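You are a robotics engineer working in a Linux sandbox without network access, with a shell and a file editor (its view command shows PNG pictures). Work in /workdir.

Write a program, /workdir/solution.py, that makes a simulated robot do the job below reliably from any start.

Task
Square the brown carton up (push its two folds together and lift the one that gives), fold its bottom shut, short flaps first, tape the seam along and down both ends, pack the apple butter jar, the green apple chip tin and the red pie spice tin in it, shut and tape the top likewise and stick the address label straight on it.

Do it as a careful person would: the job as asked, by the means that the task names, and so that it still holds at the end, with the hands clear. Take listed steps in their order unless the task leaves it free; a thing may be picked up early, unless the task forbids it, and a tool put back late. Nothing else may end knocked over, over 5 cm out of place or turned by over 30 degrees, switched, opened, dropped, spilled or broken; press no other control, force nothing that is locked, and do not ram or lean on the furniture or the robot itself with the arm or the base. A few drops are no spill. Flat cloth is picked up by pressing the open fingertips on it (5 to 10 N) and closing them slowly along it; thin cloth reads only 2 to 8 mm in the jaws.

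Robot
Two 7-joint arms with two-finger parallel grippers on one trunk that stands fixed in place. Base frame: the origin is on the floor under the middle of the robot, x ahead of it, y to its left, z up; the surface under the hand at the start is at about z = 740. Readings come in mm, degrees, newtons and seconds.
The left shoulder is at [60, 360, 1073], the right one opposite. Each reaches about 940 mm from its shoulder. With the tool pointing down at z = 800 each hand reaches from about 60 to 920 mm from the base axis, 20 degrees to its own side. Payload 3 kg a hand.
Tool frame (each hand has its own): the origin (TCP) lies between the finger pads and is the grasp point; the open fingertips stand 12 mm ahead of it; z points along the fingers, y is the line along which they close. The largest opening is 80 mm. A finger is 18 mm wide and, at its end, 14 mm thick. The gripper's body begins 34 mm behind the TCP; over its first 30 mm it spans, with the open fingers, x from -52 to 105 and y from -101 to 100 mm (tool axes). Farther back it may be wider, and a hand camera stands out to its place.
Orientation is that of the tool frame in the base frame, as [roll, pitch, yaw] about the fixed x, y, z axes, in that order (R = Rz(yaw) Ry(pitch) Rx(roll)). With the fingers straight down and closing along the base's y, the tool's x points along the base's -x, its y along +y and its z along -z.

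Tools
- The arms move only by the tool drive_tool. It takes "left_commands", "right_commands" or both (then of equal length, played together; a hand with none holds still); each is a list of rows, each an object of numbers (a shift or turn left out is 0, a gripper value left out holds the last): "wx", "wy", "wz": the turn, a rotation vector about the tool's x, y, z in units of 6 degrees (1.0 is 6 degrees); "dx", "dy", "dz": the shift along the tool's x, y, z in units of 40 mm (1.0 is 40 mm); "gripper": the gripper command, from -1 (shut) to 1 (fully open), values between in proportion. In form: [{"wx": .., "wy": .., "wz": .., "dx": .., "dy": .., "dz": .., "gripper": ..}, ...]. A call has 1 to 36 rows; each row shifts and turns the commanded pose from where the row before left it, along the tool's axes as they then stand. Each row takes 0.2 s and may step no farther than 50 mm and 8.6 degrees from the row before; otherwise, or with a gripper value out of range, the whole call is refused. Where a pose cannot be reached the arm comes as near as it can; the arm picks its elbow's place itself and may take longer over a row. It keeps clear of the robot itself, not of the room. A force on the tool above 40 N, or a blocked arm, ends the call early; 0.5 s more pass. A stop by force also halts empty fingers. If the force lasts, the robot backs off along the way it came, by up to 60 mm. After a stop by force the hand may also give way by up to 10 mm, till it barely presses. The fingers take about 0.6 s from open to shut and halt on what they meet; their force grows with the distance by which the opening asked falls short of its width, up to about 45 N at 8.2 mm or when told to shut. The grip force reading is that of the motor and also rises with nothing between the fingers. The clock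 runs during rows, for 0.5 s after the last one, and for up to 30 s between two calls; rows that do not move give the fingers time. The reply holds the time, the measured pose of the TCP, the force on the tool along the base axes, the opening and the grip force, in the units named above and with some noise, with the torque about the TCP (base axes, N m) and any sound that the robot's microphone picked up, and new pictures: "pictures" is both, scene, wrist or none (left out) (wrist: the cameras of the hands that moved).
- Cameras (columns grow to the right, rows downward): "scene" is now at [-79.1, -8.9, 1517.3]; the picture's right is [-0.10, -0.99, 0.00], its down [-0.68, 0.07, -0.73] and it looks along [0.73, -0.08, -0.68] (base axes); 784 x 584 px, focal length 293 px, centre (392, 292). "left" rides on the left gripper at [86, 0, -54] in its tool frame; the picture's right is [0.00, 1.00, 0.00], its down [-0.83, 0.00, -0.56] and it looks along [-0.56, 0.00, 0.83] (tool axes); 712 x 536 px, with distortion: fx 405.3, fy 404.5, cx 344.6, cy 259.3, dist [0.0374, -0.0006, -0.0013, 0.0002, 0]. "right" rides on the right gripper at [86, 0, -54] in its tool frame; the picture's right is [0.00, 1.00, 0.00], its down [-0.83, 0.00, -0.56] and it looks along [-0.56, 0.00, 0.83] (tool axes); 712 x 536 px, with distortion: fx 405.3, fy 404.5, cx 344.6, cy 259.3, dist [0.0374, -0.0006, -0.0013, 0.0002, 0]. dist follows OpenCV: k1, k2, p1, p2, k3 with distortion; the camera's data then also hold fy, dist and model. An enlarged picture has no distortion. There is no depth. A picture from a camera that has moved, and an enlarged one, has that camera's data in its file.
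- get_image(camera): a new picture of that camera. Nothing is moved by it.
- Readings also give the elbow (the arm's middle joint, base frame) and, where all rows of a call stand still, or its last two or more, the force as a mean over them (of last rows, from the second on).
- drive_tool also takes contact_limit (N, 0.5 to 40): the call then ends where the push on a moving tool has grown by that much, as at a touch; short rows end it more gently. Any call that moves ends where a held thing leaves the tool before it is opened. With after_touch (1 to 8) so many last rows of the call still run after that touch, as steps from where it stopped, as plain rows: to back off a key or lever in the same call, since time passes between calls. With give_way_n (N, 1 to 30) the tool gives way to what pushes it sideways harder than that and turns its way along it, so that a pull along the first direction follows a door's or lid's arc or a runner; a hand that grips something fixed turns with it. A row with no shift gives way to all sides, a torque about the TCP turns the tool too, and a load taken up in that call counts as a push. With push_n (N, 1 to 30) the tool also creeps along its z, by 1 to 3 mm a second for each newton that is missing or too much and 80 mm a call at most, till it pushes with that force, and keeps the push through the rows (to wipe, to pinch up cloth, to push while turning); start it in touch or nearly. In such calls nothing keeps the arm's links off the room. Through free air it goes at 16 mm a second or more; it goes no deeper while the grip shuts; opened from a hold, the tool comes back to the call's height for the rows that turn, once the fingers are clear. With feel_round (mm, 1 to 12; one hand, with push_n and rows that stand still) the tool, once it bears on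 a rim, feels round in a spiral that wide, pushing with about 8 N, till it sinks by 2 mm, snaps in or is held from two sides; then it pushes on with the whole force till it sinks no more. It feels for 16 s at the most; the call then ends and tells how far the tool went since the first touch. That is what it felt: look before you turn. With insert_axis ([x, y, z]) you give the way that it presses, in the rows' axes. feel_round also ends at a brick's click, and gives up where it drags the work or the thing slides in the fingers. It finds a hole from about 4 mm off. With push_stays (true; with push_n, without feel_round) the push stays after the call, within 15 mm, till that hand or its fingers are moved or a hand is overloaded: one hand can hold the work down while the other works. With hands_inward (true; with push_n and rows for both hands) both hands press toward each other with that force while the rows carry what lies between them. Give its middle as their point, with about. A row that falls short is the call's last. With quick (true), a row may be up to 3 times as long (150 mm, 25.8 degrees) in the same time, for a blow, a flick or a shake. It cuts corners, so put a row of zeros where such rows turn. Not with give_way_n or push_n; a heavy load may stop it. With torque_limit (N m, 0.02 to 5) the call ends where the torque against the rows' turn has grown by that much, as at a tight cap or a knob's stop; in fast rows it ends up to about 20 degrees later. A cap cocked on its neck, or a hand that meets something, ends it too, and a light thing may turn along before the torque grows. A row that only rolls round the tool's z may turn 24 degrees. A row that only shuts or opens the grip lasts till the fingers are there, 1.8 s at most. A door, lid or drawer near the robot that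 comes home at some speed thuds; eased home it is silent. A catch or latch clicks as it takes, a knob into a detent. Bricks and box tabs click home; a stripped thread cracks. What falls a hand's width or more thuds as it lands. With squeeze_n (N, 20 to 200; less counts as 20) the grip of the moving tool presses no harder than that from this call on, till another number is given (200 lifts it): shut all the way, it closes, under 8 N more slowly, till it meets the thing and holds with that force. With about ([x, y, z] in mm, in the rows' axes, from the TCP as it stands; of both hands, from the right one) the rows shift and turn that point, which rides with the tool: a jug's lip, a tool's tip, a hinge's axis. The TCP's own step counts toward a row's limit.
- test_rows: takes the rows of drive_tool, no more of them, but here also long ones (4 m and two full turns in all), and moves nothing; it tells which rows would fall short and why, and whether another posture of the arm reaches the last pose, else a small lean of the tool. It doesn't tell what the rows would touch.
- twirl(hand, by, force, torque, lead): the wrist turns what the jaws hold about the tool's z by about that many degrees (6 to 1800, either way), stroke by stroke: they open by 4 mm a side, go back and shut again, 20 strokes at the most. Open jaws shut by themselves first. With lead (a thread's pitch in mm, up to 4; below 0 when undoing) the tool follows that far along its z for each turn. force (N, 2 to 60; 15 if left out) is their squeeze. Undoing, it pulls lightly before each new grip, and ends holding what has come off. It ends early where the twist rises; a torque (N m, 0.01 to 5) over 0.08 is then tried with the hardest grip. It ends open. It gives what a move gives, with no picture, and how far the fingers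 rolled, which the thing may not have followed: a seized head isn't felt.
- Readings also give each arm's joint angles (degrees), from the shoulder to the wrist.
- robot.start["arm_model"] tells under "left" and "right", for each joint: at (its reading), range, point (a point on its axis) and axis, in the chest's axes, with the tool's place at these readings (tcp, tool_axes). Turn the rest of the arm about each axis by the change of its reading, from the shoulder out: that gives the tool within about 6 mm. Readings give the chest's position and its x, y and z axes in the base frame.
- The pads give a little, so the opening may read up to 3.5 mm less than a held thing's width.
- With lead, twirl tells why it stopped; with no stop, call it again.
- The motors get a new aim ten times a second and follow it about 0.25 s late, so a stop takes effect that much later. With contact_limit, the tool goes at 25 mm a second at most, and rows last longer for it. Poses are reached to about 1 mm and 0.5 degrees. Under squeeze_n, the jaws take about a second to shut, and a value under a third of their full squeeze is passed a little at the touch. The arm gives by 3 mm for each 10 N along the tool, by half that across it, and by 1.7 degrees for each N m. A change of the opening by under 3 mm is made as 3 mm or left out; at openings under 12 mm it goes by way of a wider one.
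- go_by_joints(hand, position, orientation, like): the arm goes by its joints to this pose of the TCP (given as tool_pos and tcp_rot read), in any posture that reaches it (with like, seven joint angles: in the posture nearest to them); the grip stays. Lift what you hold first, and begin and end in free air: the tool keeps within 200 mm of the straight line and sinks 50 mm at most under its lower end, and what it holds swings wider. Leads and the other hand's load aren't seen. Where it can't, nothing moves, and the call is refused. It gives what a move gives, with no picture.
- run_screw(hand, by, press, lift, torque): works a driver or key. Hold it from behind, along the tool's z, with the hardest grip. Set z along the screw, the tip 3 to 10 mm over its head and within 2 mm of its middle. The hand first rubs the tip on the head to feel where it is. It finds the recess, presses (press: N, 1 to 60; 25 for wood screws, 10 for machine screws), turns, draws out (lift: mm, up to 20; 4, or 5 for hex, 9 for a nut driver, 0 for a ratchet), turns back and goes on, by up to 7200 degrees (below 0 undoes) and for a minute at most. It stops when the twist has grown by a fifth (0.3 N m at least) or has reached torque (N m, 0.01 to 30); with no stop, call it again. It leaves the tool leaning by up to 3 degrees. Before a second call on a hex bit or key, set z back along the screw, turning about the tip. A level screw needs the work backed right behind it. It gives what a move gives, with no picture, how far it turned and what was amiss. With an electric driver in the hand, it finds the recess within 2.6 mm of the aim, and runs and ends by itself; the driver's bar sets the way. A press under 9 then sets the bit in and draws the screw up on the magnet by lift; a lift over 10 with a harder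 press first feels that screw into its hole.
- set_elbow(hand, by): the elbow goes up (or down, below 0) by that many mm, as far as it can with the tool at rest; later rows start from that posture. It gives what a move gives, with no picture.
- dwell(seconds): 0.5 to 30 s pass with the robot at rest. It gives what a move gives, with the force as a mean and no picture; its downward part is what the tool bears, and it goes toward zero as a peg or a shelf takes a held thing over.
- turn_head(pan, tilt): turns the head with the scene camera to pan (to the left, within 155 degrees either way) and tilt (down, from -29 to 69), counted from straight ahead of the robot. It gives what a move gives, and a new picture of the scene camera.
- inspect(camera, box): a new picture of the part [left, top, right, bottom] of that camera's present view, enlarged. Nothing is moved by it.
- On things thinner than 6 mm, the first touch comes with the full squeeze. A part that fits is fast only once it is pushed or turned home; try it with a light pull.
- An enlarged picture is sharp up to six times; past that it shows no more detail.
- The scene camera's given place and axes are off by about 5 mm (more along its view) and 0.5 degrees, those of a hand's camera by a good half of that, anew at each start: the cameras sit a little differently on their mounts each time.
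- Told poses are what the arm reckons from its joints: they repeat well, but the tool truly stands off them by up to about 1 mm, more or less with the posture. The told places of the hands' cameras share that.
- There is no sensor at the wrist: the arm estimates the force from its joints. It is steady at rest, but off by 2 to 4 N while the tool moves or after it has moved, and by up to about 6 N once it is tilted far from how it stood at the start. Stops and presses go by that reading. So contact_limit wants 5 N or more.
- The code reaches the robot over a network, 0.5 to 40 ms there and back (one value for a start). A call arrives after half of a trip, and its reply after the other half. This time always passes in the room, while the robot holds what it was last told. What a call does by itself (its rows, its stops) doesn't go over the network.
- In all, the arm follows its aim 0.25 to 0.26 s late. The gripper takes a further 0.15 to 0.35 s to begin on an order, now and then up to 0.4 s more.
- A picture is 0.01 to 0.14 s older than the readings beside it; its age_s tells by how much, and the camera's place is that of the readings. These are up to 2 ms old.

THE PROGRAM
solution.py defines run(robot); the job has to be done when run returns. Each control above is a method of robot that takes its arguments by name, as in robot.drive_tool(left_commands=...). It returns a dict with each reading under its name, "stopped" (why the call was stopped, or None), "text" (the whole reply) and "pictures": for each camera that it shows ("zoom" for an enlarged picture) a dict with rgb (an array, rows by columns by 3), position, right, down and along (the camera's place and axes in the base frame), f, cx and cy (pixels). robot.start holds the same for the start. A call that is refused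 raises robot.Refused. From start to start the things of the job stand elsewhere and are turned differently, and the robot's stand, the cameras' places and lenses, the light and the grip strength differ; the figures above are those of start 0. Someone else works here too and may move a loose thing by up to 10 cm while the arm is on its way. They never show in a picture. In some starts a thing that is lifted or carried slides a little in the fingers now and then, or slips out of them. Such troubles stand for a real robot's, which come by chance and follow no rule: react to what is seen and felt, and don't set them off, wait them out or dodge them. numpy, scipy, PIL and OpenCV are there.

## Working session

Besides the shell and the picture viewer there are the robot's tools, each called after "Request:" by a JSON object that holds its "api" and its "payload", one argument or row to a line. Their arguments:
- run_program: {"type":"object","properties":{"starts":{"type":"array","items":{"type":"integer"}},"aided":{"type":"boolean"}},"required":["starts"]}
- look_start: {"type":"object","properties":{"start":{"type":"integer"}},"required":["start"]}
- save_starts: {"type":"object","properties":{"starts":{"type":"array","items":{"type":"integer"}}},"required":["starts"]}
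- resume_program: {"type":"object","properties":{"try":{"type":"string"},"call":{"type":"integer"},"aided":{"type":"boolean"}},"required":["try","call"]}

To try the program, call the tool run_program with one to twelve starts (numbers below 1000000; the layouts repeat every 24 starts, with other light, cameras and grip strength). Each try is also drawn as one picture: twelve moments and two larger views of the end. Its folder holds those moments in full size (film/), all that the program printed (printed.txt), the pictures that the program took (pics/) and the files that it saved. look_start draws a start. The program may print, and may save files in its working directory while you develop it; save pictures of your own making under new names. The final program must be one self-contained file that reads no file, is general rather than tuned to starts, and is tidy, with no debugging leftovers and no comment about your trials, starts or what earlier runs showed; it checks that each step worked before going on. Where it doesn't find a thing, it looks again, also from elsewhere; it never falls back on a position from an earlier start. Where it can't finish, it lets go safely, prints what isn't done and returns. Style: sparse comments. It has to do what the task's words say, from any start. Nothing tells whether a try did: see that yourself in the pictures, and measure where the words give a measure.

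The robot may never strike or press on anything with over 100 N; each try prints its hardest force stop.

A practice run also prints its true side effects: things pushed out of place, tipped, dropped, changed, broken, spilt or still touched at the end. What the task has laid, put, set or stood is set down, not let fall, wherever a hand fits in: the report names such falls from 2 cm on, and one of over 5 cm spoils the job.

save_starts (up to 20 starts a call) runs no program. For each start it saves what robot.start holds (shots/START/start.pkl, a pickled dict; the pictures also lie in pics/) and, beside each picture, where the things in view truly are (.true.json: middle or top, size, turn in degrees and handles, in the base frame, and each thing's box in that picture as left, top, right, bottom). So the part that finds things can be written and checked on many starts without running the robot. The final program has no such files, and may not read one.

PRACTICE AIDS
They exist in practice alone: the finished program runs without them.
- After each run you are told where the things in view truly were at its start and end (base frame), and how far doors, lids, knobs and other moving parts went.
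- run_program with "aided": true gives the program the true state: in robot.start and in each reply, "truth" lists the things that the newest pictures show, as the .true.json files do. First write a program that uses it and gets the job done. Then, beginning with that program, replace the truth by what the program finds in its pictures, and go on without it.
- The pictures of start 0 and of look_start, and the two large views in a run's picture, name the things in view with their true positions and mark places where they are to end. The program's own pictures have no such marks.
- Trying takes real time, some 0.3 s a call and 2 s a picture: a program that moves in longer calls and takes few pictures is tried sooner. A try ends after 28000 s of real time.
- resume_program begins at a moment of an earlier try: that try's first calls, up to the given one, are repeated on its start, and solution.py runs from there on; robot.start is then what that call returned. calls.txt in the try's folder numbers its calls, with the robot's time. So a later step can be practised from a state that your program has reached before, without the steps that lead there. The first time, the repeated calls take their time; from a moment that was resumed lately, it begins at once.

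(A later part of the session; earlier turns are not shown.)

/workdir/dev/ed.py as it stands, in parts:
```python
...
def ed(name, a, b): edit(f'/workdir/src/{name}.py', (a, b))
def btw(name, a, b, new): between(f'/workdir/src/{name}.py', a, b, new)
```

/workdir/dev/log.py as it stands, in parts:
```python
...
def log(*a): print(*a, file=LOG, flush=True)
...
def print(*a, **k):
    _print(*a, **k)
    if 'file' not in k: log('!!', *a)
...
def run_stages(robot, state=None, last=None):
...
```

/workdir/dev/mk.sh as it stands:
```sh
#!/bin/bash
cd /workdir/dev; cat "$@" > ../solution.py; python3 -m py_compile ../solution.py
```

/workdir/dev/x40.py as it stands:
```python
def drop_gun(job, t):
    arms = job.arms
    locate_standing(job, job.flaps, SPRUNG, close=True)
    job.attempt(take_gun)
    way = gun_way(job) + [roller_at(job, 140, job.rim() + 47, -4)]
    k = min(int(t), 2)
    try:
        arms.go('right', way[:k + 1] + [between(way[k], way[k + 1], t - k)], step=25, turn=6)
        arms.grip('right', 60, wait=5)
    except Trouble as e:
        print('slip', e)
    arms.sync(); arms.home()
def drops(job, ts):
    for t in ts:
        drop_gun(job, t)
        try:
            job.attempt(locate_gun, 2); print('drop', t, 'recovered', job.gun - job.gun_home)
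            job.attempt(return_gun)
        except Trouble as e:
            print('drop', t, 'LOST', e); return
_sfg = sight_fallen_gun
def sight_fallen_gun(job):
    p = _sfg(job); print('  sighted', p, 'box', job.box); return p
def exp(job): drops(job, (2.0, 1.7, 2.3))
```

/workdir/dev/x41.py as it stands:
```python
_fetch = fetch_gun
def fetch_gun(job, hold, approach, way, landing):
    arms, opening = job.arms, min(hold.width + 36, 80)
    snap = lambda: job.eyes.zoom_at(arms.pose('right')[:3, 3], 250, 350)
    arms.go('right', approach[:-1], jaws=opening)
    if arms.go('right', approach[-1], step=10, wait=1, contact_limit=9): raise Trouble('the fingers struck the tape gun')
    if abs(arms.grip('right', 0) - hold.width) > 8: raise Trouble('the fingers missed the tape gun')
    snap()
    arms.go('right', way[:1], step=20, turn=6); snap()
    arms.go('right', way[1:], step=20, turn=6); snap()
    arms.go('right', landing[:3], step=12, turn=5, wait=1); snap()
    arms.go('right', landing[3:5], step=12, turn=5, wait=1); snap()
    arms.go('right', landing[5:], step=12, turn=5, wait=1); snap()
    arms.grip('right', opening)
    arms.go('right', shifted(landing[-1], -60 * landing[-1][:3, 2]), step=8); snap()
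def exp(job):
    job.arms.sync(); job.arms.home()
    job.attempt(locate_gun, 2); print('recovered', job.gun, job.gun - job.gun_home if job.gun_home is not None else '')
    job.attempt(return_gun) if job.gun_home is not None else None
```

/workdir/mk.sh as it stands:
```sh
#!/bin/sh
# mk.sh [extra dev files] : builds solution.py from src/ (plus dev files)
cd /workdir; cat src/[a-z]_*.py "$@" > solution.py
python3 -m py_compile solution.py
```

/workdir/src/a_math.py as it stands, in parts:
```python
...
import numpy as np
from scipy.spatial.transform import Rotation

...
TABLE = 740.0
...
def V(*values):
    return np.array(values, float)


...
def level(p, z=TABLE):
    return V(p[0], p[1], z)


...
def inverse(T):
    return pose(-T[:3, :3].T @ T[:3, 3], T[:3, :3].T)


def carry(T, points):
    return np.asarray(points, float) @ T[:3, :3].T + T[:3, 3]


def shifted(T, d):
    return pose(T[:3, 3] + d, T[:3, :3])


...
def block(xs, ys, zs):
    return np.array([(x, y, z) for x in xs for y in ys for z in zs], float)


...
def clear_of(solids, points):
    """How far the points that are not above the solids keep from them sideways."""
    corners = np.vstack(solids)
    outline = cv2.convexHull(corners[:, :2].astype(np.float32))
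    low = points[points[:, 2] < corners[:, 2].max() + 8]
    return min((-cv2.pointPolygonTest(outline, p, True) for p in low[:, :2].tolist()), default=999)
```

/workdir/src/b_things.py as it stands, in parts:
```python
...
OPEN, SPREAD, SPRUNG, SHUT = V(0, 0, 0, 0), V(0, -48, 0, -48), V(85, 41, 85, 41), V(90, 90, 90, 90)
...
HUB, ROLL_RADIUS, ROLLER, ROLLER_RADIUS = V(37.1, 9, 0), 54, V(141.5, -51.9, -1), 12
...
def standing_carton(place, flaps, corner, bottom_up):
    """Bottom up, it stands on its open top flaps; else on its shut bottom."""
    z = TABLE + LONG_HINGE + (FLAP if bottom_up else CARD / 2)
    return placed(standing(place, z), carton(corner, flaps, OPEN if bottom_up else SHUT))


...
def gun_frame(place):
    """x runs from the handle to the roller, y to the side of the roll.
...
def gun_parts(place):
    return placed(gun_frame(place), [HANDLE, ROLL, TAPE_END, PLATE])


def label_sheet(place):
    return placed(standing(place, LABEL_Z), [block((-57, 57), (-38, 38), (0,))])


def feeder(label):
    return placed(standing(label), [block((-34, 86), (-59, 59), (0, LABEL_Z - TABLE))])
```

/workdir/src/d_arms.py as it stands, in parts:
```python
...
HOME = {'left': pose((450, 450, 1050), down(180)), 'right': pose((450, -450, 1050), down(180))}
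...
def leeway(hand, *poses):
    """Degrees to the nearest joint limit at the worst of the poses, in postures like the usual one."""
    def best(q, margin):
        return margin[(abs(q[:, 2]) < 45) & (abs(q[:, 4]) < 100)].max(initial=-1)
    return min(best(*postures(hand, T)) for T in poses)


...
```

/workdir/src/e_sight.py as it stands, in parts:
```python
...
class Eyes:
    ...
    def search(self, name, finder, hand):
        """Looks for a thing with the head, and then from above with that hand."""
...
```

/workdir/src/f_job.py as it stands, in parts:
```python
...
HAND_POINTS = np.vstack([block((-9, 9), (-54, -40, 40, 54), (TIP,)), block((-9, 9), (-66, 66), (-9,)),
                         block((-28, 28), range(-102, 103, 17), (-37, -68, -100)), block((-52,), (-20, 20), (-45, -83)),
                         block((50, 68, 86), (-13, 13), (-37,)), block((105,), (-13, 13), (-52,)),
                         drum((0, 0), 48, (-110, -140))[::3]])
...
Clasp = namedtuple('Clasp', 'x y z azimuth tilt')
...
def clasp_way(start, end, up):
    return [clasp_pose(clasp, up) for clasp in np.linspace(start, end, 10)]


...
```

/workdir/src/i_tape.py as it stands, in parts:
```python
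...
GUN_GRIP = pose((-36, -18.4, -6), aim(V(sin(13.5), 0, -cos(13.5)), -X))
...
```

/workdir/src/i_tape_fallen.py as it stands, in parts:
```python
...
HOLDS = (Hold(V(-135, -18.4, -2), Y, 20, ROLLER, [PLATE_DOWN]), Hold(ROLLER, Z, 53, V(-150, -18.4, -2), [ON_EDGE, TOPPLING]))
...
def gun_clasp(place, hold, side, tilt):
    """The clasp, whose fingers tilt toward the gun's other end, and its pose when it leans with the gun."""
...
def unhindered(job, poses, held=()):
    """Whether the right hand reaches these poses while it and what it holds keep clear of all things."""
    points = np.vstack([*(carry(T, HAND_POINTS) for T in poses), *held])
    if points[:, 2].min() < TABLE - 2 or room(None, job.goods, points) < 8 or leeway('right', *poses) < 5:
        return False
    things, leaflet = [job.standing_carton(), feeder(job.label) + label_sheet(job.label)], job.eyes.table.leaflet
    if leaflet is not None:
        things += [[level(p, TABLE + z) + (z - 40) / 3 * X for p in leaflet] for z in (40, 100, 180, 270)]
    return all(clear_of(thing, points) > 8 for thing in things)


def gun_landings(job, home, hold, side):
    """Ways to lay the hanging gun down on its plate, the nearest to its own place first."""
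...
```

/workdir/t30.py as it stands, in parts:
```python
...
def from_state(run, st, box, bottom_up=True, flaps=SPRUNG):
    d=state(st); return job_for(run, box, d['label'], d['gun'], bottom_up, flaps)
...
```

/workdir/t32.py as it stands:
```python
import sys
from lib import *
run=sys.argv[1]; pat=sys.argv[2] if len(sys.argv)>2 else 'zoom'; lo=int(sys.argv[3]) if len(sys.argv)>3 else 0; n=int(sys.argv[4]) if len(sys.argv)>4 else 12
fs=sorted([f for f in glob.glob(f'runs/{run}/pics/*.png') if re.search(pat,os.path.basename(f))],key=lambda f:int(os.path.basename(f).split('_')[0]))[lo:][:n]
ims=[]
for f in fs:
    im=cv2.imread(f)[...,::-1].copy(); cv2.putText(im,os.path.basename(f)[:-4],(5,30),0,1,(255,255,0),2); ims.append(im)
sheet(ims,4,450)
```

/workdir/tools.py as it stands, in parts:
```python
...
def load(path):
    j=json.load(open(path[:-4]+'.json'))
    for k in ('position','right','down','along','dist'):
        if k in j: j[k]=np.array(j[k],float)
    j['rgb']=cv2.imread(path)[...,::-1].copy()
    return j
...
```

```bash
cd /workdir && cat lib.py | head -80; cat t28.py | head -40; cat runs/105_start120/printed.txt | tail -20; ls runs/105_start120/pics
```

```text
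import glob, json, os, sys, time, pickle
for f in sorted(glob.glob('/workdir/src/[a-y]_*.py')): exec(compile(open(f).read(), f, 'exec'))
import tools
np.set_printoptions(precision=1, suppress=True, linewidth=200)
def draw(view, solids, img=None, col=(0,255,255)):
    img = np.clip(view.rgb,0,255).astype(np.uint8) if img is None else img
    for s in solids:
        h = cv2.convexHull(view.project(s).astype(np.float32))
        cv2.polylines(img, [np.round(h*16).astype(np.int32)], True, col, 1, cv2.LINE_AA, 4)
    return img
def show(view, colour, solids, reach=4, k=2, tone=False):
    t=view.tone(colour); o=Outline(view,t,solids,reach); uv=o.points(np.vstack(solids))
    img=(np.dstack([t]*3)*200 if tone else np.clip(view.rgb,0,255)).astype(np.uint8)
    img=cv2.resize(img,None,fx=k,fy=k,interpolation=cv2.INTER_LINEAR)
    for a,b,keep in zip(uv,o.edge,o.keep):
        if keep:
            cv2.circle(img,tuple(((a+.5)*k).astype(int)),1,(0,255,255),-1); cv2.circle(img,tuple(((b+.5)*k).astype(int)),1,(255,0,0),-1)
    lo=np.maximum(uv.min(0)-25,0).astype(int)*k; hi=(uv.max(0)+25).astype(int)*k
    return img[lo[1]:hi[1],lo[0]:hi[0]]
def sheet(ims,cols,w,name='v/a.png'):
    ims=[cv2.resize(a,(w,int(a.shape[0]*w/a.shape[1])),interpolation=cv2.INTER_AREA) for a in ims]
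    rows=[]
    for i in range(0,len(ims),cols):
        r=ims[i:i+cols]; h=max(a.shape[0] for a in r); row=np.zeros((h,w*cols,3),np.uint8)
        for j,a in enumerate(r): row[:a.shape[0],j*w:(j+1)*w]=a
        rows.append(row)
    tools.save('/workdir/'+name,np.vstack(rows))
def true_things(i):
    T={}
    for f in glob.glob(f'/workdir/shots/{i%24}/pics/*.true.json'):
        for t in json.load(open(f))['things']: T[t['name']]=t
    return T
def true_flat(i):
    T=true_things(i)
    if 'brown carton' in T: c=T['brown carton']; return V(*(V(*c['centre'])+70*heading(c['yaw']))[:2],c['yaw'])
    c=T['brown carton inside']; y=c['yaw']; p=V(*c.get('centre',c.get('top')))+45*heading(y+90)+70*heading(y); return V(p[0],p[1],y)
def pics(d,kind): return [tools.load(f) for f in sorted(glob.glob(f'/workdir/{d}/pics/*_{kind}.png')) if not os.path.basename(f).startswith('000')]
def state(run, stage='look'): return json.load(open(glob.glob(f'/workdir/runs/{run}/state_{stage}.json')[0]))
def view_of(run, name):
    cam = name.split('_')[1]; cam = 'scene' if cam == 'zoom' else cam
    L = Lens(6, .6); g, e = state(run)['lenses'][cam]; L.grey, L.error = V(*g), V(*e)
    return View(tools.load(f'/workdir/runs/{run}/pics/{name}.png'), L)
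import re
def shots(run):
    """[(log line index, picture name)] for every picture the program took, and the log lines"""
    L = open(f'/workdir/runs/{run}/log.txt').read().split('\n')
    idx = [i for i, l in enumerate(L) if re.match(r'\d+ \[[\d.]+\] (get_i|inspe|turn_)', l)]
    names = sorted((os.path.basename(f)[:-4] for f in glob.glob(f'/workdir/runs/{run}/pics/*.png') if not os.path.basename(f).startswith('000')), key=lambda s: int(s.split('_')[0]))
    assert len(idx) == len(names), (len(idx), len(names))
    return list(zip(idx, names)), L
def nums(s): return V(*map(float, re.findall(r'-?\d+\.?\d*', s)))
class FakeJob(Job):
    def __init__(self, box, bottom_up): self.box, self.bottom_up = V(*box), bottom_up
from lib import *
from t14 import survey
STANCES = ((0, 90), (-3, -90), (22, 0), (18, 35), (18, -35), (-10, 0))
def sight(views, table):
    def shares(place): return [fit(gun_parts, place, [view], 'vivid', (3,), doubt=1, slack=2, veils=1)[1] for view in views]
    plan = table_plan(table, TABLE + 30)
    bars = [rectangle(blob) for view in views for blob in plan.blobs(plan.tone(view, 'red') > 0.5, 1000, 8)[:3]]
    starts = []
    for (middle, azimuth, length, width), turn, stance in itertools.product(bars, (0, 180), STANCES):
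        if length > 1.5 * width:
            offset = carry(gun_frame(V(0, 0, azimuth + turn, *stance)), V(-95, -18, -2))
            starts.append(V(*middle - offset[:2], azimuth + turn, *stance))
    places = [fit(gun_parts, start, views, 'vivid', (35, 20, 12, 6, 3, 2), doubt=V(30,30,30,3,3), veils=1)[0] for start in starts]
    places.sort(key=lambda p: -sum(shares(p)))
    return places, shares
def vw(run, name):
    if not glob.glob(f'runs/{run}/state_look.json'):
        L,vs,table,place=survey(run)
        json.dump(dict(lenses={k:(l.grey.tolist(),l.error.tolist()) for k,l in L.items()}, table=[float(table.front),float(table.left),None if table.leaflet is None else table.leaflet.tolist()]),open(f'runs/{run}/state_look.json','w'))
    return view_of(run,name)
def table_of(run):
    t=state(run)['table']; return Table(t[0],t[1],None if t[2] is None else np.array(t[2]))
CASES=(('103_start192',['565_right','567_right']),('103_start199',['318_right','320_right']),('102_start123',['184_right','186_right']),('102_start120',['180_right','182_right']),('101_start186',['223_right','225_right']),('100_start186',['215_right','218_right']))
if __name__=='__main__':
    ims=[]
    for run,ns in CASES:
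        vs=[vw(run,n) for n in ns]
        t=time.time(); P,sh=sight(vs,table_of(run)); print(run,'%.1f s'%(time.time()-t),len(P))
        for p in P[:8:2]: print('  ',p,np.array(sh(p))*100)
        ims+=[draw(v,gun_parts(P[0])) for v in vs]
    sheet(ims,4,470)
Trying again: the tape gun has fallen where the hand cannot get at it
FAILED Trouble('the tape gun has fallen where the hand cannot get at it')
149_scene.json
149_scene.png
151_zoom.json
151_zoom.png
152_zoom.json
152_zoom.png
154_right.json
154_right.png
156_right.json
156_right.png
158_right.json
158_right.png
160_zoom.json
160_zoom.png
161_zoom.json
161_zoom.png
164_right.json
164_right.png
166_right.json
166_right.png
168_zoom.json
168_zoom.png
169_zoom.json
169_zoom.png
171_right.json
171_right.png
173_right.json
173_right.png
175_right.json
175_right.png
178_zoom.json
178_zoom.png
179_zoom.json
179_zoom.png
181_right.json
181_right.png
183_right.json
183_right.png
```

```bash
cd /workdir && cat > t33.py <<'E'
from t30 import *
job=from_state('102_start120','102_start120',(605.2,10.5,0.7),True,OPEN)
place=V(747,-178,172,20,0.5); home=job.gun_home
gun = np.vstack([*gun_parts(place), carry(gun_frame(place), block(range(-140, -20, 8), (-28, -8), (-18, 14)))])
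def why(job, poses, held=()):
    points = np.vstack([*(carry(T, HAND_POINTS) for T in poses), *held])
    return dict(z=round(points[:,2].min()-TABLE), lee=round(leeway('right',*poses)), box=round(clear_of(job.standing_carton(),points)), feeder=round(clear_of(feeder(job.label) + label_sheet(job.label),points)))
print(carry(gun_frame(place),[ROLLER,HUB,V(-135,-18,0)]))
for tilt, hold, side in itertools.product((0, 20, -20, 40), HOLDS, (1, -1)):
    start, T = gun_clasp(place, hold, side, tilt)
    x, y, z = carry(inverse(T), gun).T
    approach = clasp_way(Clasp(*HOME['right'][:3, 3], 180, 0), start._replace(z=1020), 0) + [shifted(T, -60 * T[:3, 2]), T]
    print(tilt,hold.width,side,np.array(start),round(T[2,1],2),((z < -38) & (abs(x - 26) < 78) & (abs(y) < 104)).any(),why(job,approach[-3:]), len(list(itertools.islice(gun_landings(job, home, hold, side), 8))))
E
python3 t33.py; python3 t32.py 105_start120 '.*_(right|zoom)' 160 6
```

```text
[[ 670.7 -165.7  887.1]
 [ 747.  -178.   794.2]
 [ 916.3 -201.6  760.7]]
0 20 1 [ 916.7 -199.6  761.1  263.5   -0. ] -0.94 True {'z': -62, 'lee': -1, 'box': 75, 'feeder': 75} 8
0 20 -1 [ 916.7 -199.6  761.1   83.5    0. ] 0.94 True {'z': -62, 'lee': -1, 'box': 75, 'feeder': 75} 8
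0 53 1 [ 670.7 -165.7  887.1  352.2    0. ] 0.01 False {'z': 135, 'lee': 66, 'box': -2, 'feeder': 999} 6
0 53 -1 [ 670.7 -165.7  887.1  172.2   -0. ] -0.01 False {'z': 135, 'lee': 68, 'box': -2, 'feeder': 999} 5
20 20 1 [ 916.7 -199.6  761.1  263.5  -20. ] -0.94 True {'z': -66, 'lee': -1, 'box': 136, 'feeder': 42} 8
20 20 -1 [ 916.7 -199.6  761.1   83.5   20. ] 0.94 True {'z': -66, 'lee': -1, 'box': 102, 'feeder': 42} 8
20 53 1 [ 670.7 -165.7  887.1  352.2   20. ] 0.01 False {'z': 132, 'lee': 53, 'box': -7, 'feeder': 999} 6
20 53 -1 [ 670.7 -165.7  887.1  172.2  -20. ] -0.01 False {'z': 132, 'lee': 53, 'box': -7, 'feeder': 999} 5
-20 20 1 [ 916.7 -199.6  761.1  263.5   20. ] -0.94 True {'z': -66, 'lee': -1, 'box': 48, 'feeder': 95} 8
-20 20 -1 [ 916.7 -199.6  761.1   83.5  -20. ] 0.94 True {'z': -66, 'lee': -1, 'box': 48, 'feeder': 130} 8
-20 53 1 [ 670.7 -165.7  887.1  352.2  -20. ] 0.01 False {'z': 132, 'lee': 48, 'box': 0, 'feeder': 999} 6
-20 53 -1 [ 670.7 -165.7  887.1  172.2   20. ] -0.01 False {'z': 132, 'lee': 48, 'box': 0, 'feeder': 999} 5
40 20 1 [ 916.7 -199.6  761.1  263.5  -40. ] -0.94 True {'z': -71, 'lee': -1, 'box': 179, 'feeder': 41} 8
40 20 -1 [ 916.7 -199.6  761.1   83.5   40. ] 0.94 True {'z': -71, 'lee': -1, 'box': 130, 'feeder': 41} 8
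40 53 1 [ 670.7 -165.7  887.1  352.2   40. ] 0.01 False {'z': 132, 'lee': 44, 'box': -13, 'feeder': 999} 6
40 53 -1 [ 670.7 -165.7  887.1  172.2  -40. ] -0.01 False {'z': 119, 'lee': 19, 'box': -13, 'feeder': 999} 5Traceback (most recent call last):
  File "/workdir/t32.py", line 8, in <module>
    sheet(ims,4,450)
    ~~~~~^^^^^^^^^^^
  File "/workdir/lib.py", line 27, in sheet
    tools.save('/workdir/'+name,np.vstack(rows))
                                ~~~~~~~~~^^^^^^
    return _nx.concatenate(arrs, 0, dtype=dtype, casting=casting)
           ~~~~~~~~~~~~~~~^^^^^^^^^^^^^^^^^^^^^^^^^^^^^^^^^^^^^^^
ValueError: need at least one array to concatenate
```

View /workdir/v/a.png

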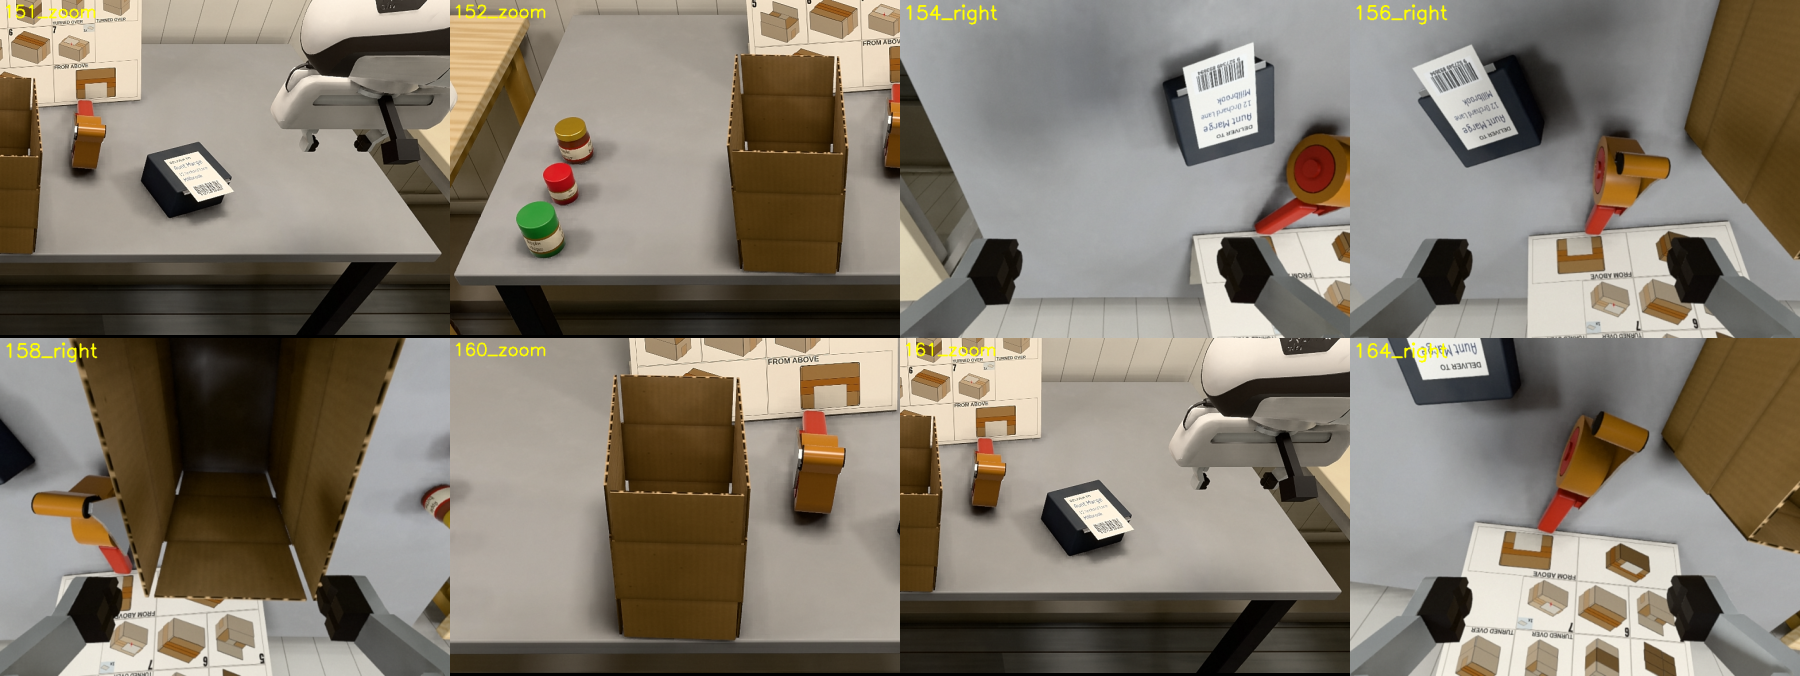

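```bash
cd /workdir && grep -n "clear_of" src/* && cat > t34.py <<'E'
from lib import *
from scipy.spatial import ConvexHull
def clear3(solids, points):
    faces = ConvexHull(np.vstack(solids)).equations
    return (points @ faces[:, :3].T + faces[:, 3]).max(1).min()
seen={}
for f in sorted(glob.glob('runs/*/state_look.json')):
    d=json.load(open(f))
    if 'gun' not in d: continue
    n=int(re.search(r'start(\d+)',f).group(1))%24
    if n in seen: continue
    gun,label=V(*d['gun']),V(*d['label']); out=[]
    for fn,m in ((clear_of,14),(clear3,14),(clear3,10)):
        for shift in range(0,90,5):
            if fn(feeder(label)+label_sheet(label), carry(gun_frame(gun-shift*Y)@GUN_GRIP,HAND_POINTS))>m: break
        out.append(shift)
    seen[n]=out
for n in sorted(seen): print(n,seen[n],end='; ')
E
python3 t34.py; cat go.sh; cat dev/stages.py; cat t32.py
```

```text
src/a_math.py:128:def clear_of(solids, points):
src/i_tape.py:48:        if clear_of(feeder(job.label) + label_sheet(job.label), carry(gun_frame(place) @ GUN_GRIP, HAND_POINTS)) > 14:
src/i_tape_fallen.py:85:    return all(clear_of(thing, points) > 8 for thing in things)
0 [5, 5, 0]; 1 [15, 20, 5]; 2 [15, 15, 10]; 3 [10, 20, 5]; 4 [0, 0, 0]; 5 [15, 20, 15]; 6 [0, 0, 0]; 7 [0, 0, 0]; 8 [0, 0, 0]; 9 [0, 0, 0]; 10 [0, 0, 0]; 11 [0, 0, 0]; 12 [25, 30, 25]; 13 [0, 0, 0]; 14 [0, 0, 0]; 15 [0, 0, 0]; 16 [0, 0, 0]; 17 [0, 0, 0]; 18 [0, 0, 0]; 19 [5, 5, 5]; 20 [0, 0, 0]; 21 [0, 0, 0]; 22 [0, 0, 0]; 23 [0, 0, 0]; #!/bin/sh
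# go.sh [last stage|-] [state json] : dev build
cd /workdir
{ if [ -n "$2" ]; then echo "STATE = _json.loads('''$(cat $2)''')"; else echo "STATE = None"; fi
  echo "BASE = STATE['call'] if STATE else 0"
  echo "def run(robot): run_stages(robot, STATE, '$1')"; } > dev/_tail.py
./mk.sh dev/log.py dev/_tail.py
[ -n "$2" ] && grep -o '"call": [0-9]*' $2; true
def _label(job):
    locate_standing(job, SHUT, close=True); job.attempt(take_label); stick_label(job)
STAGES = [('look', lambda j: j.attempt(look_round)), ('room', make_room), ('square', lambda j: j.attempt(square_up, iter((9, 10.5, 8)))),
          ('stand', stand_bottom_up), ('fold1', fold_flaps), ('tape1', tape_seam), ('tip', tip_on_end), ('upright', stand_upright),
          ('spread', spread_long_flaps), ('pack', lambda j: [j.attempt(pack_good, g) for g in GOODS]), ('erect', erect_long_flaps),
          ('fold2', fold_flaps), ('tape2', tape_seam), ('gunback', return_gun), ('label', _label), ('press', press_label)]
import sys
from lib import *
run=sys.argv[1]; pat=sys.argv[2] if len(sys.argv)>2 else 'zoom'; lo=int(sys.argv[3]) if len(sys.argv)>3 else 0; n=int(sys.argv[4]) if len(sys.argv)>4 else 12
fs=sorted([f for f in glob.glob(f'runs/{run}/pics/*.png') if re.search(pat,os.path.basename(f))],key=lambda f:int(os.path.basename(f).split('_')[0]))[lo:][:n]
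ims=[]
for f in fs:
    im=cv2.imread(f)[...,::-1].copy(); cv2.putText(im,os.path.basename(f)[:-4],(5,30),0,1,(255,255,0),2); ims.append(im)
sheet(ims,4,450)
```

```bash
cd /workdir && cat dev/log.py; cat dev/ed.py; cat dev/_tail.py | cut -c1-200; grep -n "def locate_standing" -A22 src/h_close.py; cat runs/102_start1*/printed.txt | head -60
```

```text
# ---- dev logging
import json as _json, traceback as _tb
np.set_printoptions(precision=1, suppress=True, linewidth=200)
SEEN = {}
LOG = open('log.txt', 'w')
def log(*a): print(*a, file=LOG, flush=True)
def both(*a): print(*a); log(*a)
class Spy:
    def __init__(self, robot): self.r, self.n, self.start, self.t, self.Refused = robot, 0, robot.start, 0, robot.Refused
    def __getattr__(self, name):
        def f(**kw):
            r = getattr(self.r, name)(**kw); self.n += 1; self.t = r.get('time_s', self.t)
            T = {t['name']: t for t in r.get('truth', [])}
            who = [f'{x.name}:{x.lineno}' for x in _tb.extract_stack()[:-1] if x.name not in ('call', 'move', 'go', 'grip', 'look', 'zoom', 'zoom_at', 'attempt', 'run', '<module>', '_run_code', '_run_module_as_main', 'run_path', '_run_module_code')][-2:]
            s = f'{self.n + BASE} [{self.t:.1f}] {name[:5]} ' + '>'.join(who)
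            if name in ('inspect', 'get_image'):
                SEEN.clear(); SEEN.update(T)
                c = T.get('brown carton')
                s += ' ' + ' '.join(f"{n[13:].replace(' flap','').replace('bottom','B').replace('top','T')}={v['now']}" for n, v in sorted(T.items()) if 'now' in v and abs(v['now']) > .9 and 'back wall' not in n) + (f" {c['centre']} {c['yaw']} {c['tilt']}" if c else '')
            elif name != 'test_rows':
                for h in HANDS:
                    if h + '_commands' in kw or kw.get('hand') == h or name == 'dwell':
                        s += f" |{h[0]} p" + ','.join(f'{v:.1f}' for v in r[h+'_tool_pos']) + ' F' + ','.join(f'{v:.1f}' for v in r[h+'_force']) + (' T' + ','.join(f'{v:.2f}' for v in r[h+'_torque']) if 'tape' in s or 'bear' in s or 'exp' in s else '') + f" o{r[h+'_opening']:.1f} g{r[h+'_grasp_force']:.0f} q" + ','.join(f'{v:.0f}' for v in r[h+'_joint angles'])
                if r['stopped']: s += f" STOP {r['stopped']}"
                s += ' ' + ' '.join(l[:170] for l in r['text'].split('\n') if not l.startswith(('time_s','left_','right_','left joints','right joints','chest','head','stops so far','stopped in','hardest')))
            log(s)
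            return r
        return f
def dump(job, name, n):
    d = dict(lenses={k: (l.grey.tolist(), l.error.tolist()) for k, l in job.eyes.lenses.items()},
             table=[float(job.eyes.table.front), float(job.eyes.table.left), None if job.eyes.table.leaflet is None else job.eyes.table.leaflet.tolist()],
             goods={g.name: list(map(float, p)) for g, p in job.goods.items()}, site=[job.site.work.tolist(), job.site.flat.tolist(), float(job.site.shelf)],
             call=n, stage=name, bottom_up=job.bottom_up, flaps=list(map(float, job.flaps)), packed={g.name: float(a) for g, a in job.packed.items()}, **{k: getattr(job, k).tolist() for k in ('box', 'gun', 'gun_home', 'label') if getattr(job, k) is not None})
    _json.dump(d, open(f'state_{name}.json', 'w'))
def restore(job, d):
    for k, (g, e) in d['lenses'].items(): job.eyes.lenses[k].grey, job.eyes.lenses[k].error = V(*g), V(*e)
    t = d['table']; job.eyes.table = Table(t[0], t[1], None if t[2] is None else np.array(t[2]))
    job.goods = {g: V(*d['goods'][g.name]) for g in GOODS if g.name in d['goods']}
    job.site = Site(V(*d['site'][0]), V(*d['site'][1]), d['site'][2])
    for k in ('box', 'gun', 'gun_home', 'label'): setattr(job, k, V(*d[k]) if k in d else None)
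    job.bottom_up = d.get('bottom_up', True); job.flaps = V(*d.get('flaps', OPEN)); job.packed = {g: d['packed'][g.name] for g in GOODS if g.name in d.get('packed', {})}
    job.eyes.wide = job.eyes.look('scene')
_locate_box = Job.locate_box
def _logged_box(self, name, *a, **k):
    r = _locate_box(self, name, *a, **k); log('      box', name, self.box, r[0]); return r
Job.locate_box = _logged_box
_print = print
def print(*a, **k):
    _print(*a, **k)
    if 'file' not in k: log('!!', *a)
def both(*a): print(*a)
def _wrap(name, show=lambda a, r: r):
    f = globals()[name]
    def g(*a, **k):
        r = f(*a, **k); log('      ' + name, show(a, r)); return r
    globals()[name] = g
_wrap('choose_pinch'); _wrap('look_for'); _wrap('plan_raising', lambda a, r: r and np.array(r)); _wrap('plan_aside', lambda a, r: np.array(r[1:])); _wrap('locate_standing', lambda a, r: a[0].flaps); _wrap('taped'); _wrap('label_on_top'); _wrap('goods_inside', lambda a, r: {g.colour: round(float(v), 1) for g, v in r.items()})
NAMES = 'look room square stand fold1 tape1 upright spread jar green red erect fold2 tape2 label press gunback'.split()
def run_stages(robot, state=None, last=None):
    spy = Spy(robot); job = Job(spy); stages = list(zip(NAMES, STEPS))
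    if state:
        restore(job, state); stages = stages[NAMES.index(state['stage']) + 1:]
    for name, (_, f, tries) in stages:
        try: job.attempt(f, tries)
        except Exception as t:
            print(f'FAILED {name} at call {spy.n + BASE}: {t!r}'); log(_tb.format_exc()); return job
        dump(job, name, spy.n + BASE); log(f'== {name} done, call {spy.n + BASE}, t={spy.t:.0f} box {job.box}')
        if name == last: break
    print(f'done to {name}, call {spy.n + BASE}')
    return job
_put = put_gun_down
def put_gun_down(job):
    job.eyes.look('right'); _put(job)
_hold = hold_flaps
def hold_flaps(job):
    job.eyes.look('right'); return _hold(job)
_fit = fit
def fit(*a, **k):
    r = _fit(*a, **k)
    if len(a[1]) == 7: log('      fit7', r[0], '%.2f' % r[1])
    return r
def best_fit(shape, starts, view, colour, least, **options):
    fits = [fit(shape, start, [view], colour, **options) for start in starts]
    place, share = max(fits, key=lambda f: f[1], default=(None, 0))
    st = [x.name for x in _tb.extract_stack()[:-1] if x.name not in ('g', '_logged_box', '<lambda>')]
    log(f'      margin {st[-2]}>{st[-1]} {colour} {share:.2f} {least}')
    return place if share >= least else None
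_taped = taped
def taped(job, view, stations, least):
    def colours(across):
        points = np.array([[job.on_box(along, b, z) for b in across] for along, z in stations])
        return np.log(np.median(sample(view.rgb, view.project(points)), axis=1) + 10)
    sides = (colours(range(-55, -36, 2)) + colours(range(37, 56, 2))) / 2
    log(f'      margin taped{len(stations)} x {np.percentile(np.linalg.norm(colours(range(-12, 13, 2)) - sides, axis=1), 10):.2f} {least}')
    return _taped(job, view, stations, least)
_share_of = share_of
def share_of(view, colour, points):
    r = _share_of(view, colour, points)
    if colour == 'white': log(f'      margin white_on_feeder x {r:.2f} 0.25')
    return r
_wrap('sight_fallen_gun'); _wrap('plan_fetching', lambda a, r: (r[0].width, r[1][-1][:3, 3], r[1][-1][:3, 2] * 10, r[2][0][2, 3], r[3][-1][:3, 3]))
def edit(f, *pairs):
    s=open(f).read()
    for a,b in pairs:
        assert s.count(a)==1, (f,a,s.count(a))
        s=s.replace(a,b)
    open(f,'w').write(s)
def between(f,a,b,new):
    s=open(f).read(); i=s.index(a); j=s.index(b,i) if b else len(s)
    open(f,'w').write(s[:i]+new+s[j:])

def ed(name, a, b): edit(f'/workdir/src/{name}.py', (a, b))
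def btw(name, a, b, new): between(f'/workdir/src/{name}.py', a, b, new)
STATE = _json.loads('''{"lenses": {"scene": [[180.38214111328125, 172.75503540039062, 163.44528198242188], [1.9885777543277627, 2.5478101919771214, -5.20613945956777, 0.2581121828332059, 0.31653195277
BASE = STATE['call']
def run(robot):
    job = Job(Spy(robot)); restore(job, STATE)
    try: exp(job)
    except Exception as t: print('FAILED', repr(t)); log(_tb.format_exc())
5:def locate_standing(job, *guesses, close=False):
6-    """Finds the standing carton and the angles of its upper flaps, which are like one of the guesses."""
7-    def shape(p):
8-        return standing_carton(p[:3], p[3:7], p[7], job.bottom_up)
9-
10-    above = job.rim() - TABLE + 290 if close else 0
11-    found, views = job.locate_box('standing', shape, [(*flaps, 90) for flaps in guesses], (6, 6, 6, 6, 4), above)
12-    job.flaps = V(*(flap_angle(job, views, flap, found[4]) if -25 < angle < 78 else angle for flap, angle in enumerate(found[:4])))
13-    if job.flaps[[LEFT, RIGHT]].max() > 20:
14-        job.flaps[[NEAR, FAR]] = SPRUNG[[NEAR, FAR]]
15-    return views
16-
17-
18-def flap_angle(job, views, flap, corner):
19-    """A folded flap is no part of the outline, so it is found by the sharp lines of its three edges."""
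20-    slopes = [np.dstack(np.gradient(np.log(view.rgb[..., 0] + 20))[::-1]) for view in views]
21-    edges = (((1, 5), (3, 7)), ((0, 1), (2, 3)), ((4, 5), (6, 7)))
22-
23-    def sharpness(slope, a, b):
24-        normal = unit(b - a)[::-1] * V(1, -1)
25-        lines = a + np.linspace(0.15, 0.85, 20)[:, None] * (b - a) + V(-1, 0, 1)[:, None, None] * normal
26-        steep = abs(sample(slope, lines) @ normal)
27-        return (steep / (steep + 0.05)).mean(1).max()
done to stand, call 107
Trying again: the carton is not seen standing
  sighted [ 747.8 -177.6  172.    21.8   -2. ] box [605.1  16.9   4. ]
drop 2.0 LOST the tape gun has fallen where the hand cannot get at it
done to stand, call 101
Trying again: the carton is not seen standing
drop 1.7 LOST the carton is not seen standing
done to stand, call 101
Trying again: it is not clear how the tape gun lies
drop 0.6 LOST it is not clear how the tape gun lies
Trying again: the red pie spice tin is not where it was
done to stand, call 115
Trying again: the carton is not seen standing
drop 2.9 LOST the carton is not seen standing
Trying again: the green apple chip tin is not where it was
Trying again: the flat carton does not follow the fingers
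done to stand, call 146
Trying again: stopped in row 6 (right hand): the held thing left the tool; the commanded pose is now the measured one
drop 0.6 recovered [-58.8 -37.2   7.4]
Trying again: a pose was out of reach
drop 2.9 LOST a pose was out of reach
done to stand, call 101
Trying again: the carton is not seen standing
drop 2.3 LOST the carton is not seen standing
done to stand, call 101
Trying again: the carton is not seen standing
drop 2.6 LOST the carton is not seen standing
done to stand, call 102
drop 0.6 recovered [ 4.6 77.7 -3.7]
Trying again: the carton is not seen standing
drop 2.9 LOST the carton is not seen standing
Trying again: stopped in row 9 (left hand): the held thing left the tool; the commanded pose is now the measured one
done to stand, call 110
drop 1.4 recovered [-83.2  76.7 -20.9]
Trying again: the carton is not seen standing
drop 2.6 LOST the carton is not seen standing
done to stand, call 100
Trying again: the carton is not seen standing
drop 1.4 LOST the carton is not seen standing
done to stand, call 107
Trying again: the carton is not seen standing
drop 2.3 LOST the carton is not seen standing
Trying again: the red pie spice tin is not where it was
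done to stand, call 115
drop 0.6 recovered [-88.7  48.    2.5]
Trying again: the carton is not seen standing
drop 2.9 LOST the carton is not seen standing
```

```bash
cd /workdir/dev && python3 - <<'E'
from ed import *
btw('a_math','def clear_of',None,'''def clear_of(solids, points):
    """How far the points keep from the hull of the solids, at least."""
    faces = ConvexHull(np.vstack(solids)).equations
    return (points @ faces[:, :3].T + faces[:, 3]).max(1).min()
''')
ed('a_math','from scipy.spatial.transform','from scipy.spatial import ConvexHull\nfrom scipy.spatial.transform')
ed('i_tape','HAND_POINTS)) > 14','HAND_POINTS)) > 13')
ed('i_tape_fallen','things += [[level(p, TABLE + z) + (z - 40) / 3 * X for p in leaflet] for z in (40, 100, 180, 270)]','things.append([level(p, TABLE + z) + (z - 40) / 3 * X for p in leaflet for z in (40, 270)])')
E
cd ..; python3 t30.py; python3 t34.py | tail -1
cat > dev/x42.py <<'E'
def exp(job):
    k = int(job.arms.robot.start['left_tool_pos'][0] * 10 + job.arms.robot.start['right_tool_pos'][2] * 10)
    T = (1.3, 1.9, 2.3, 1.6, 2.1, 0.9, 1.75, 2.45)
    drops(job, [T[(k + i) % 8] for i in range(4)])
def run(robot):
    job = run_stages(robot, None, 'fold1')
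    try: exp(job)
    except Exception as t: print('FAILED', repr(t)); log(_tb.format_exc())
E
python3 - <<'E'
s=open('/workdir/dev/x40.py').read().rsplit('def exp',1)[0]+open('/workdir/dev/x41.py').read().split('def exp')[0]+'STATE=None\nBASE=0\n'+open('/workdir/dev/x42.py').read()
open('/workdir/dev/_tail.py','w').write(s)
E
./mk.sh dev/log.py dev/_tail.py
```

```text
103_start192 [ 725.6 -230.1  149.1    2.3  -88.8] 1.2 s home [ 733.  -524.9   -6.9] label [ 626.4 -369.6   19. ]
   hold 20 pick [ 859.2 -341.9  764.7] [ 2.8 -1.9 -9.4] [ 8.1 -4.8  3.4] z 1060.0 land [ 899.7 -636.5 1050. ] [ 596.8 -561.9  766. ] [ 9.9 -1.2  0. ] 0.3 s
103_start199 [ 737.6 -361.2   38.4    5.1  -91. ] 1.6 s home [ 789.6 -339.    -0.9] label [ 580.8 -166.1    3.7]
   hold 20 pick [ 586.1 -446.3  761. ] [ 2.8  2.  -9.4] [7.3 5.9 3.4] z 1150.0 land [ 903.5 -397.5 1050. ] [ 594.4 -355.3  766. ] [-10.    0.1   0. ] 0.2 s
102_start123 [ 670.4 -436.5   45.8    3.8  -92.8] 2.1 s home [ 729.8 -376.1   10.4] label [ 600.5 -240.    -0.1]
   hold 20 pick [ 530.9 -540.5  761. ] [  0.3  -0.3 -10. ] [7.  7.1 0. ] z 1060.0 land [ 908.8 -356.  1050. ] [ 622.6 -480.2  766. ] [-8.6 -5.1  0. ] 0.1 s
102_start120 [ 746.4 -178.1  172.3   20.4    0.3] 1.7 s home [ 733.  -524.9   -6.9] label [ 626.4 -369.6   19. ]
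   hold 53 pick [ 670.6 -166.5  887.6] [ -0.  -0. -10.] [ 9.9 -1.3  0. ] z 1150.0 land [ 478.2 -433.2 1050. ] [ 729.6 -617.1  848.1] [-10.    0.8  -0. ] 1.2 s
101_start186 [ 696.2 -239.3  166.1   15.7  -46.7] 1.2 s home [ 812.8 -395.1   -0.4] label [ 568.4 -320.8  -10.8]
    the tape gun has fallen where the hand cannot get at it 0.0 s
100_start186 [754.9 -47.1 228.9  -1.8  91.5] 1.2 s home [ 812.8 -395.1   -0.4] label [ 568.4 -320.8  -10.8]
    the tape gun has fallen where the hand cannot get at it 0.0 s
0 [5, 5, 0]; 1 [20, 20, 5]; 2 [15, 15, 10]; 3 [20, 20, 5]; 4 [0, 0, 0]; 5 [20, 20, 15]; 6 [0, 0, 0]; 7 [0, 0, 0]; 8 [0, 0, 0]; 9 [0, 0, 0]; 10 [0, 0, 0]; 11 [0, 0, 0]; 12 [30, 30, 25]; 13 [0, 0, 0]; 14 [0, 0, 0]; 15 [0, 0, 0]; 16 [0, 0, 0]; 17 [0, 0, 0]; 18 [0, 0, 0]; 19 [5, 5, 5]; 20 [0, 0, 0]; 21 [0, 0, 0]; 22 [0, 0, 0]; 23 [0, 0, 0]; 
```

```bash
cd /workdir && sed -i 's/HAND_POINTS)) > 13/HAND_POINTS)) > 12/' src/i_tape.py && sed -i 's/(clear3,14),(clear3,10)/(clear3,12)/' t34.py && python3 t34.py && ./mk.sh dev/log.py dev/_tail.py
```

```text
0 [5, 0]; 1 [20, 15]; 2 [15, 15]; 3 [20, 15]; 4 [0, 0]; 5 [20, 20]; 6 [0, 0]; 7 [0, 0]; 8 [0, 0]; 9 [0, 0]; 10 [0, 0]; 11 [0, 0]; 12 [30, 25]; 13 [0, 0]; 14 [0, 0]; 15 [0, 0]; 16 [0, 0]; 17 [0, 0]; 18 [0, 0]; 19 [5, 5]; 20 [0, 0]; 21 [0, 0]; 22 [0, 0]; 23 [0, 0]; 
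```

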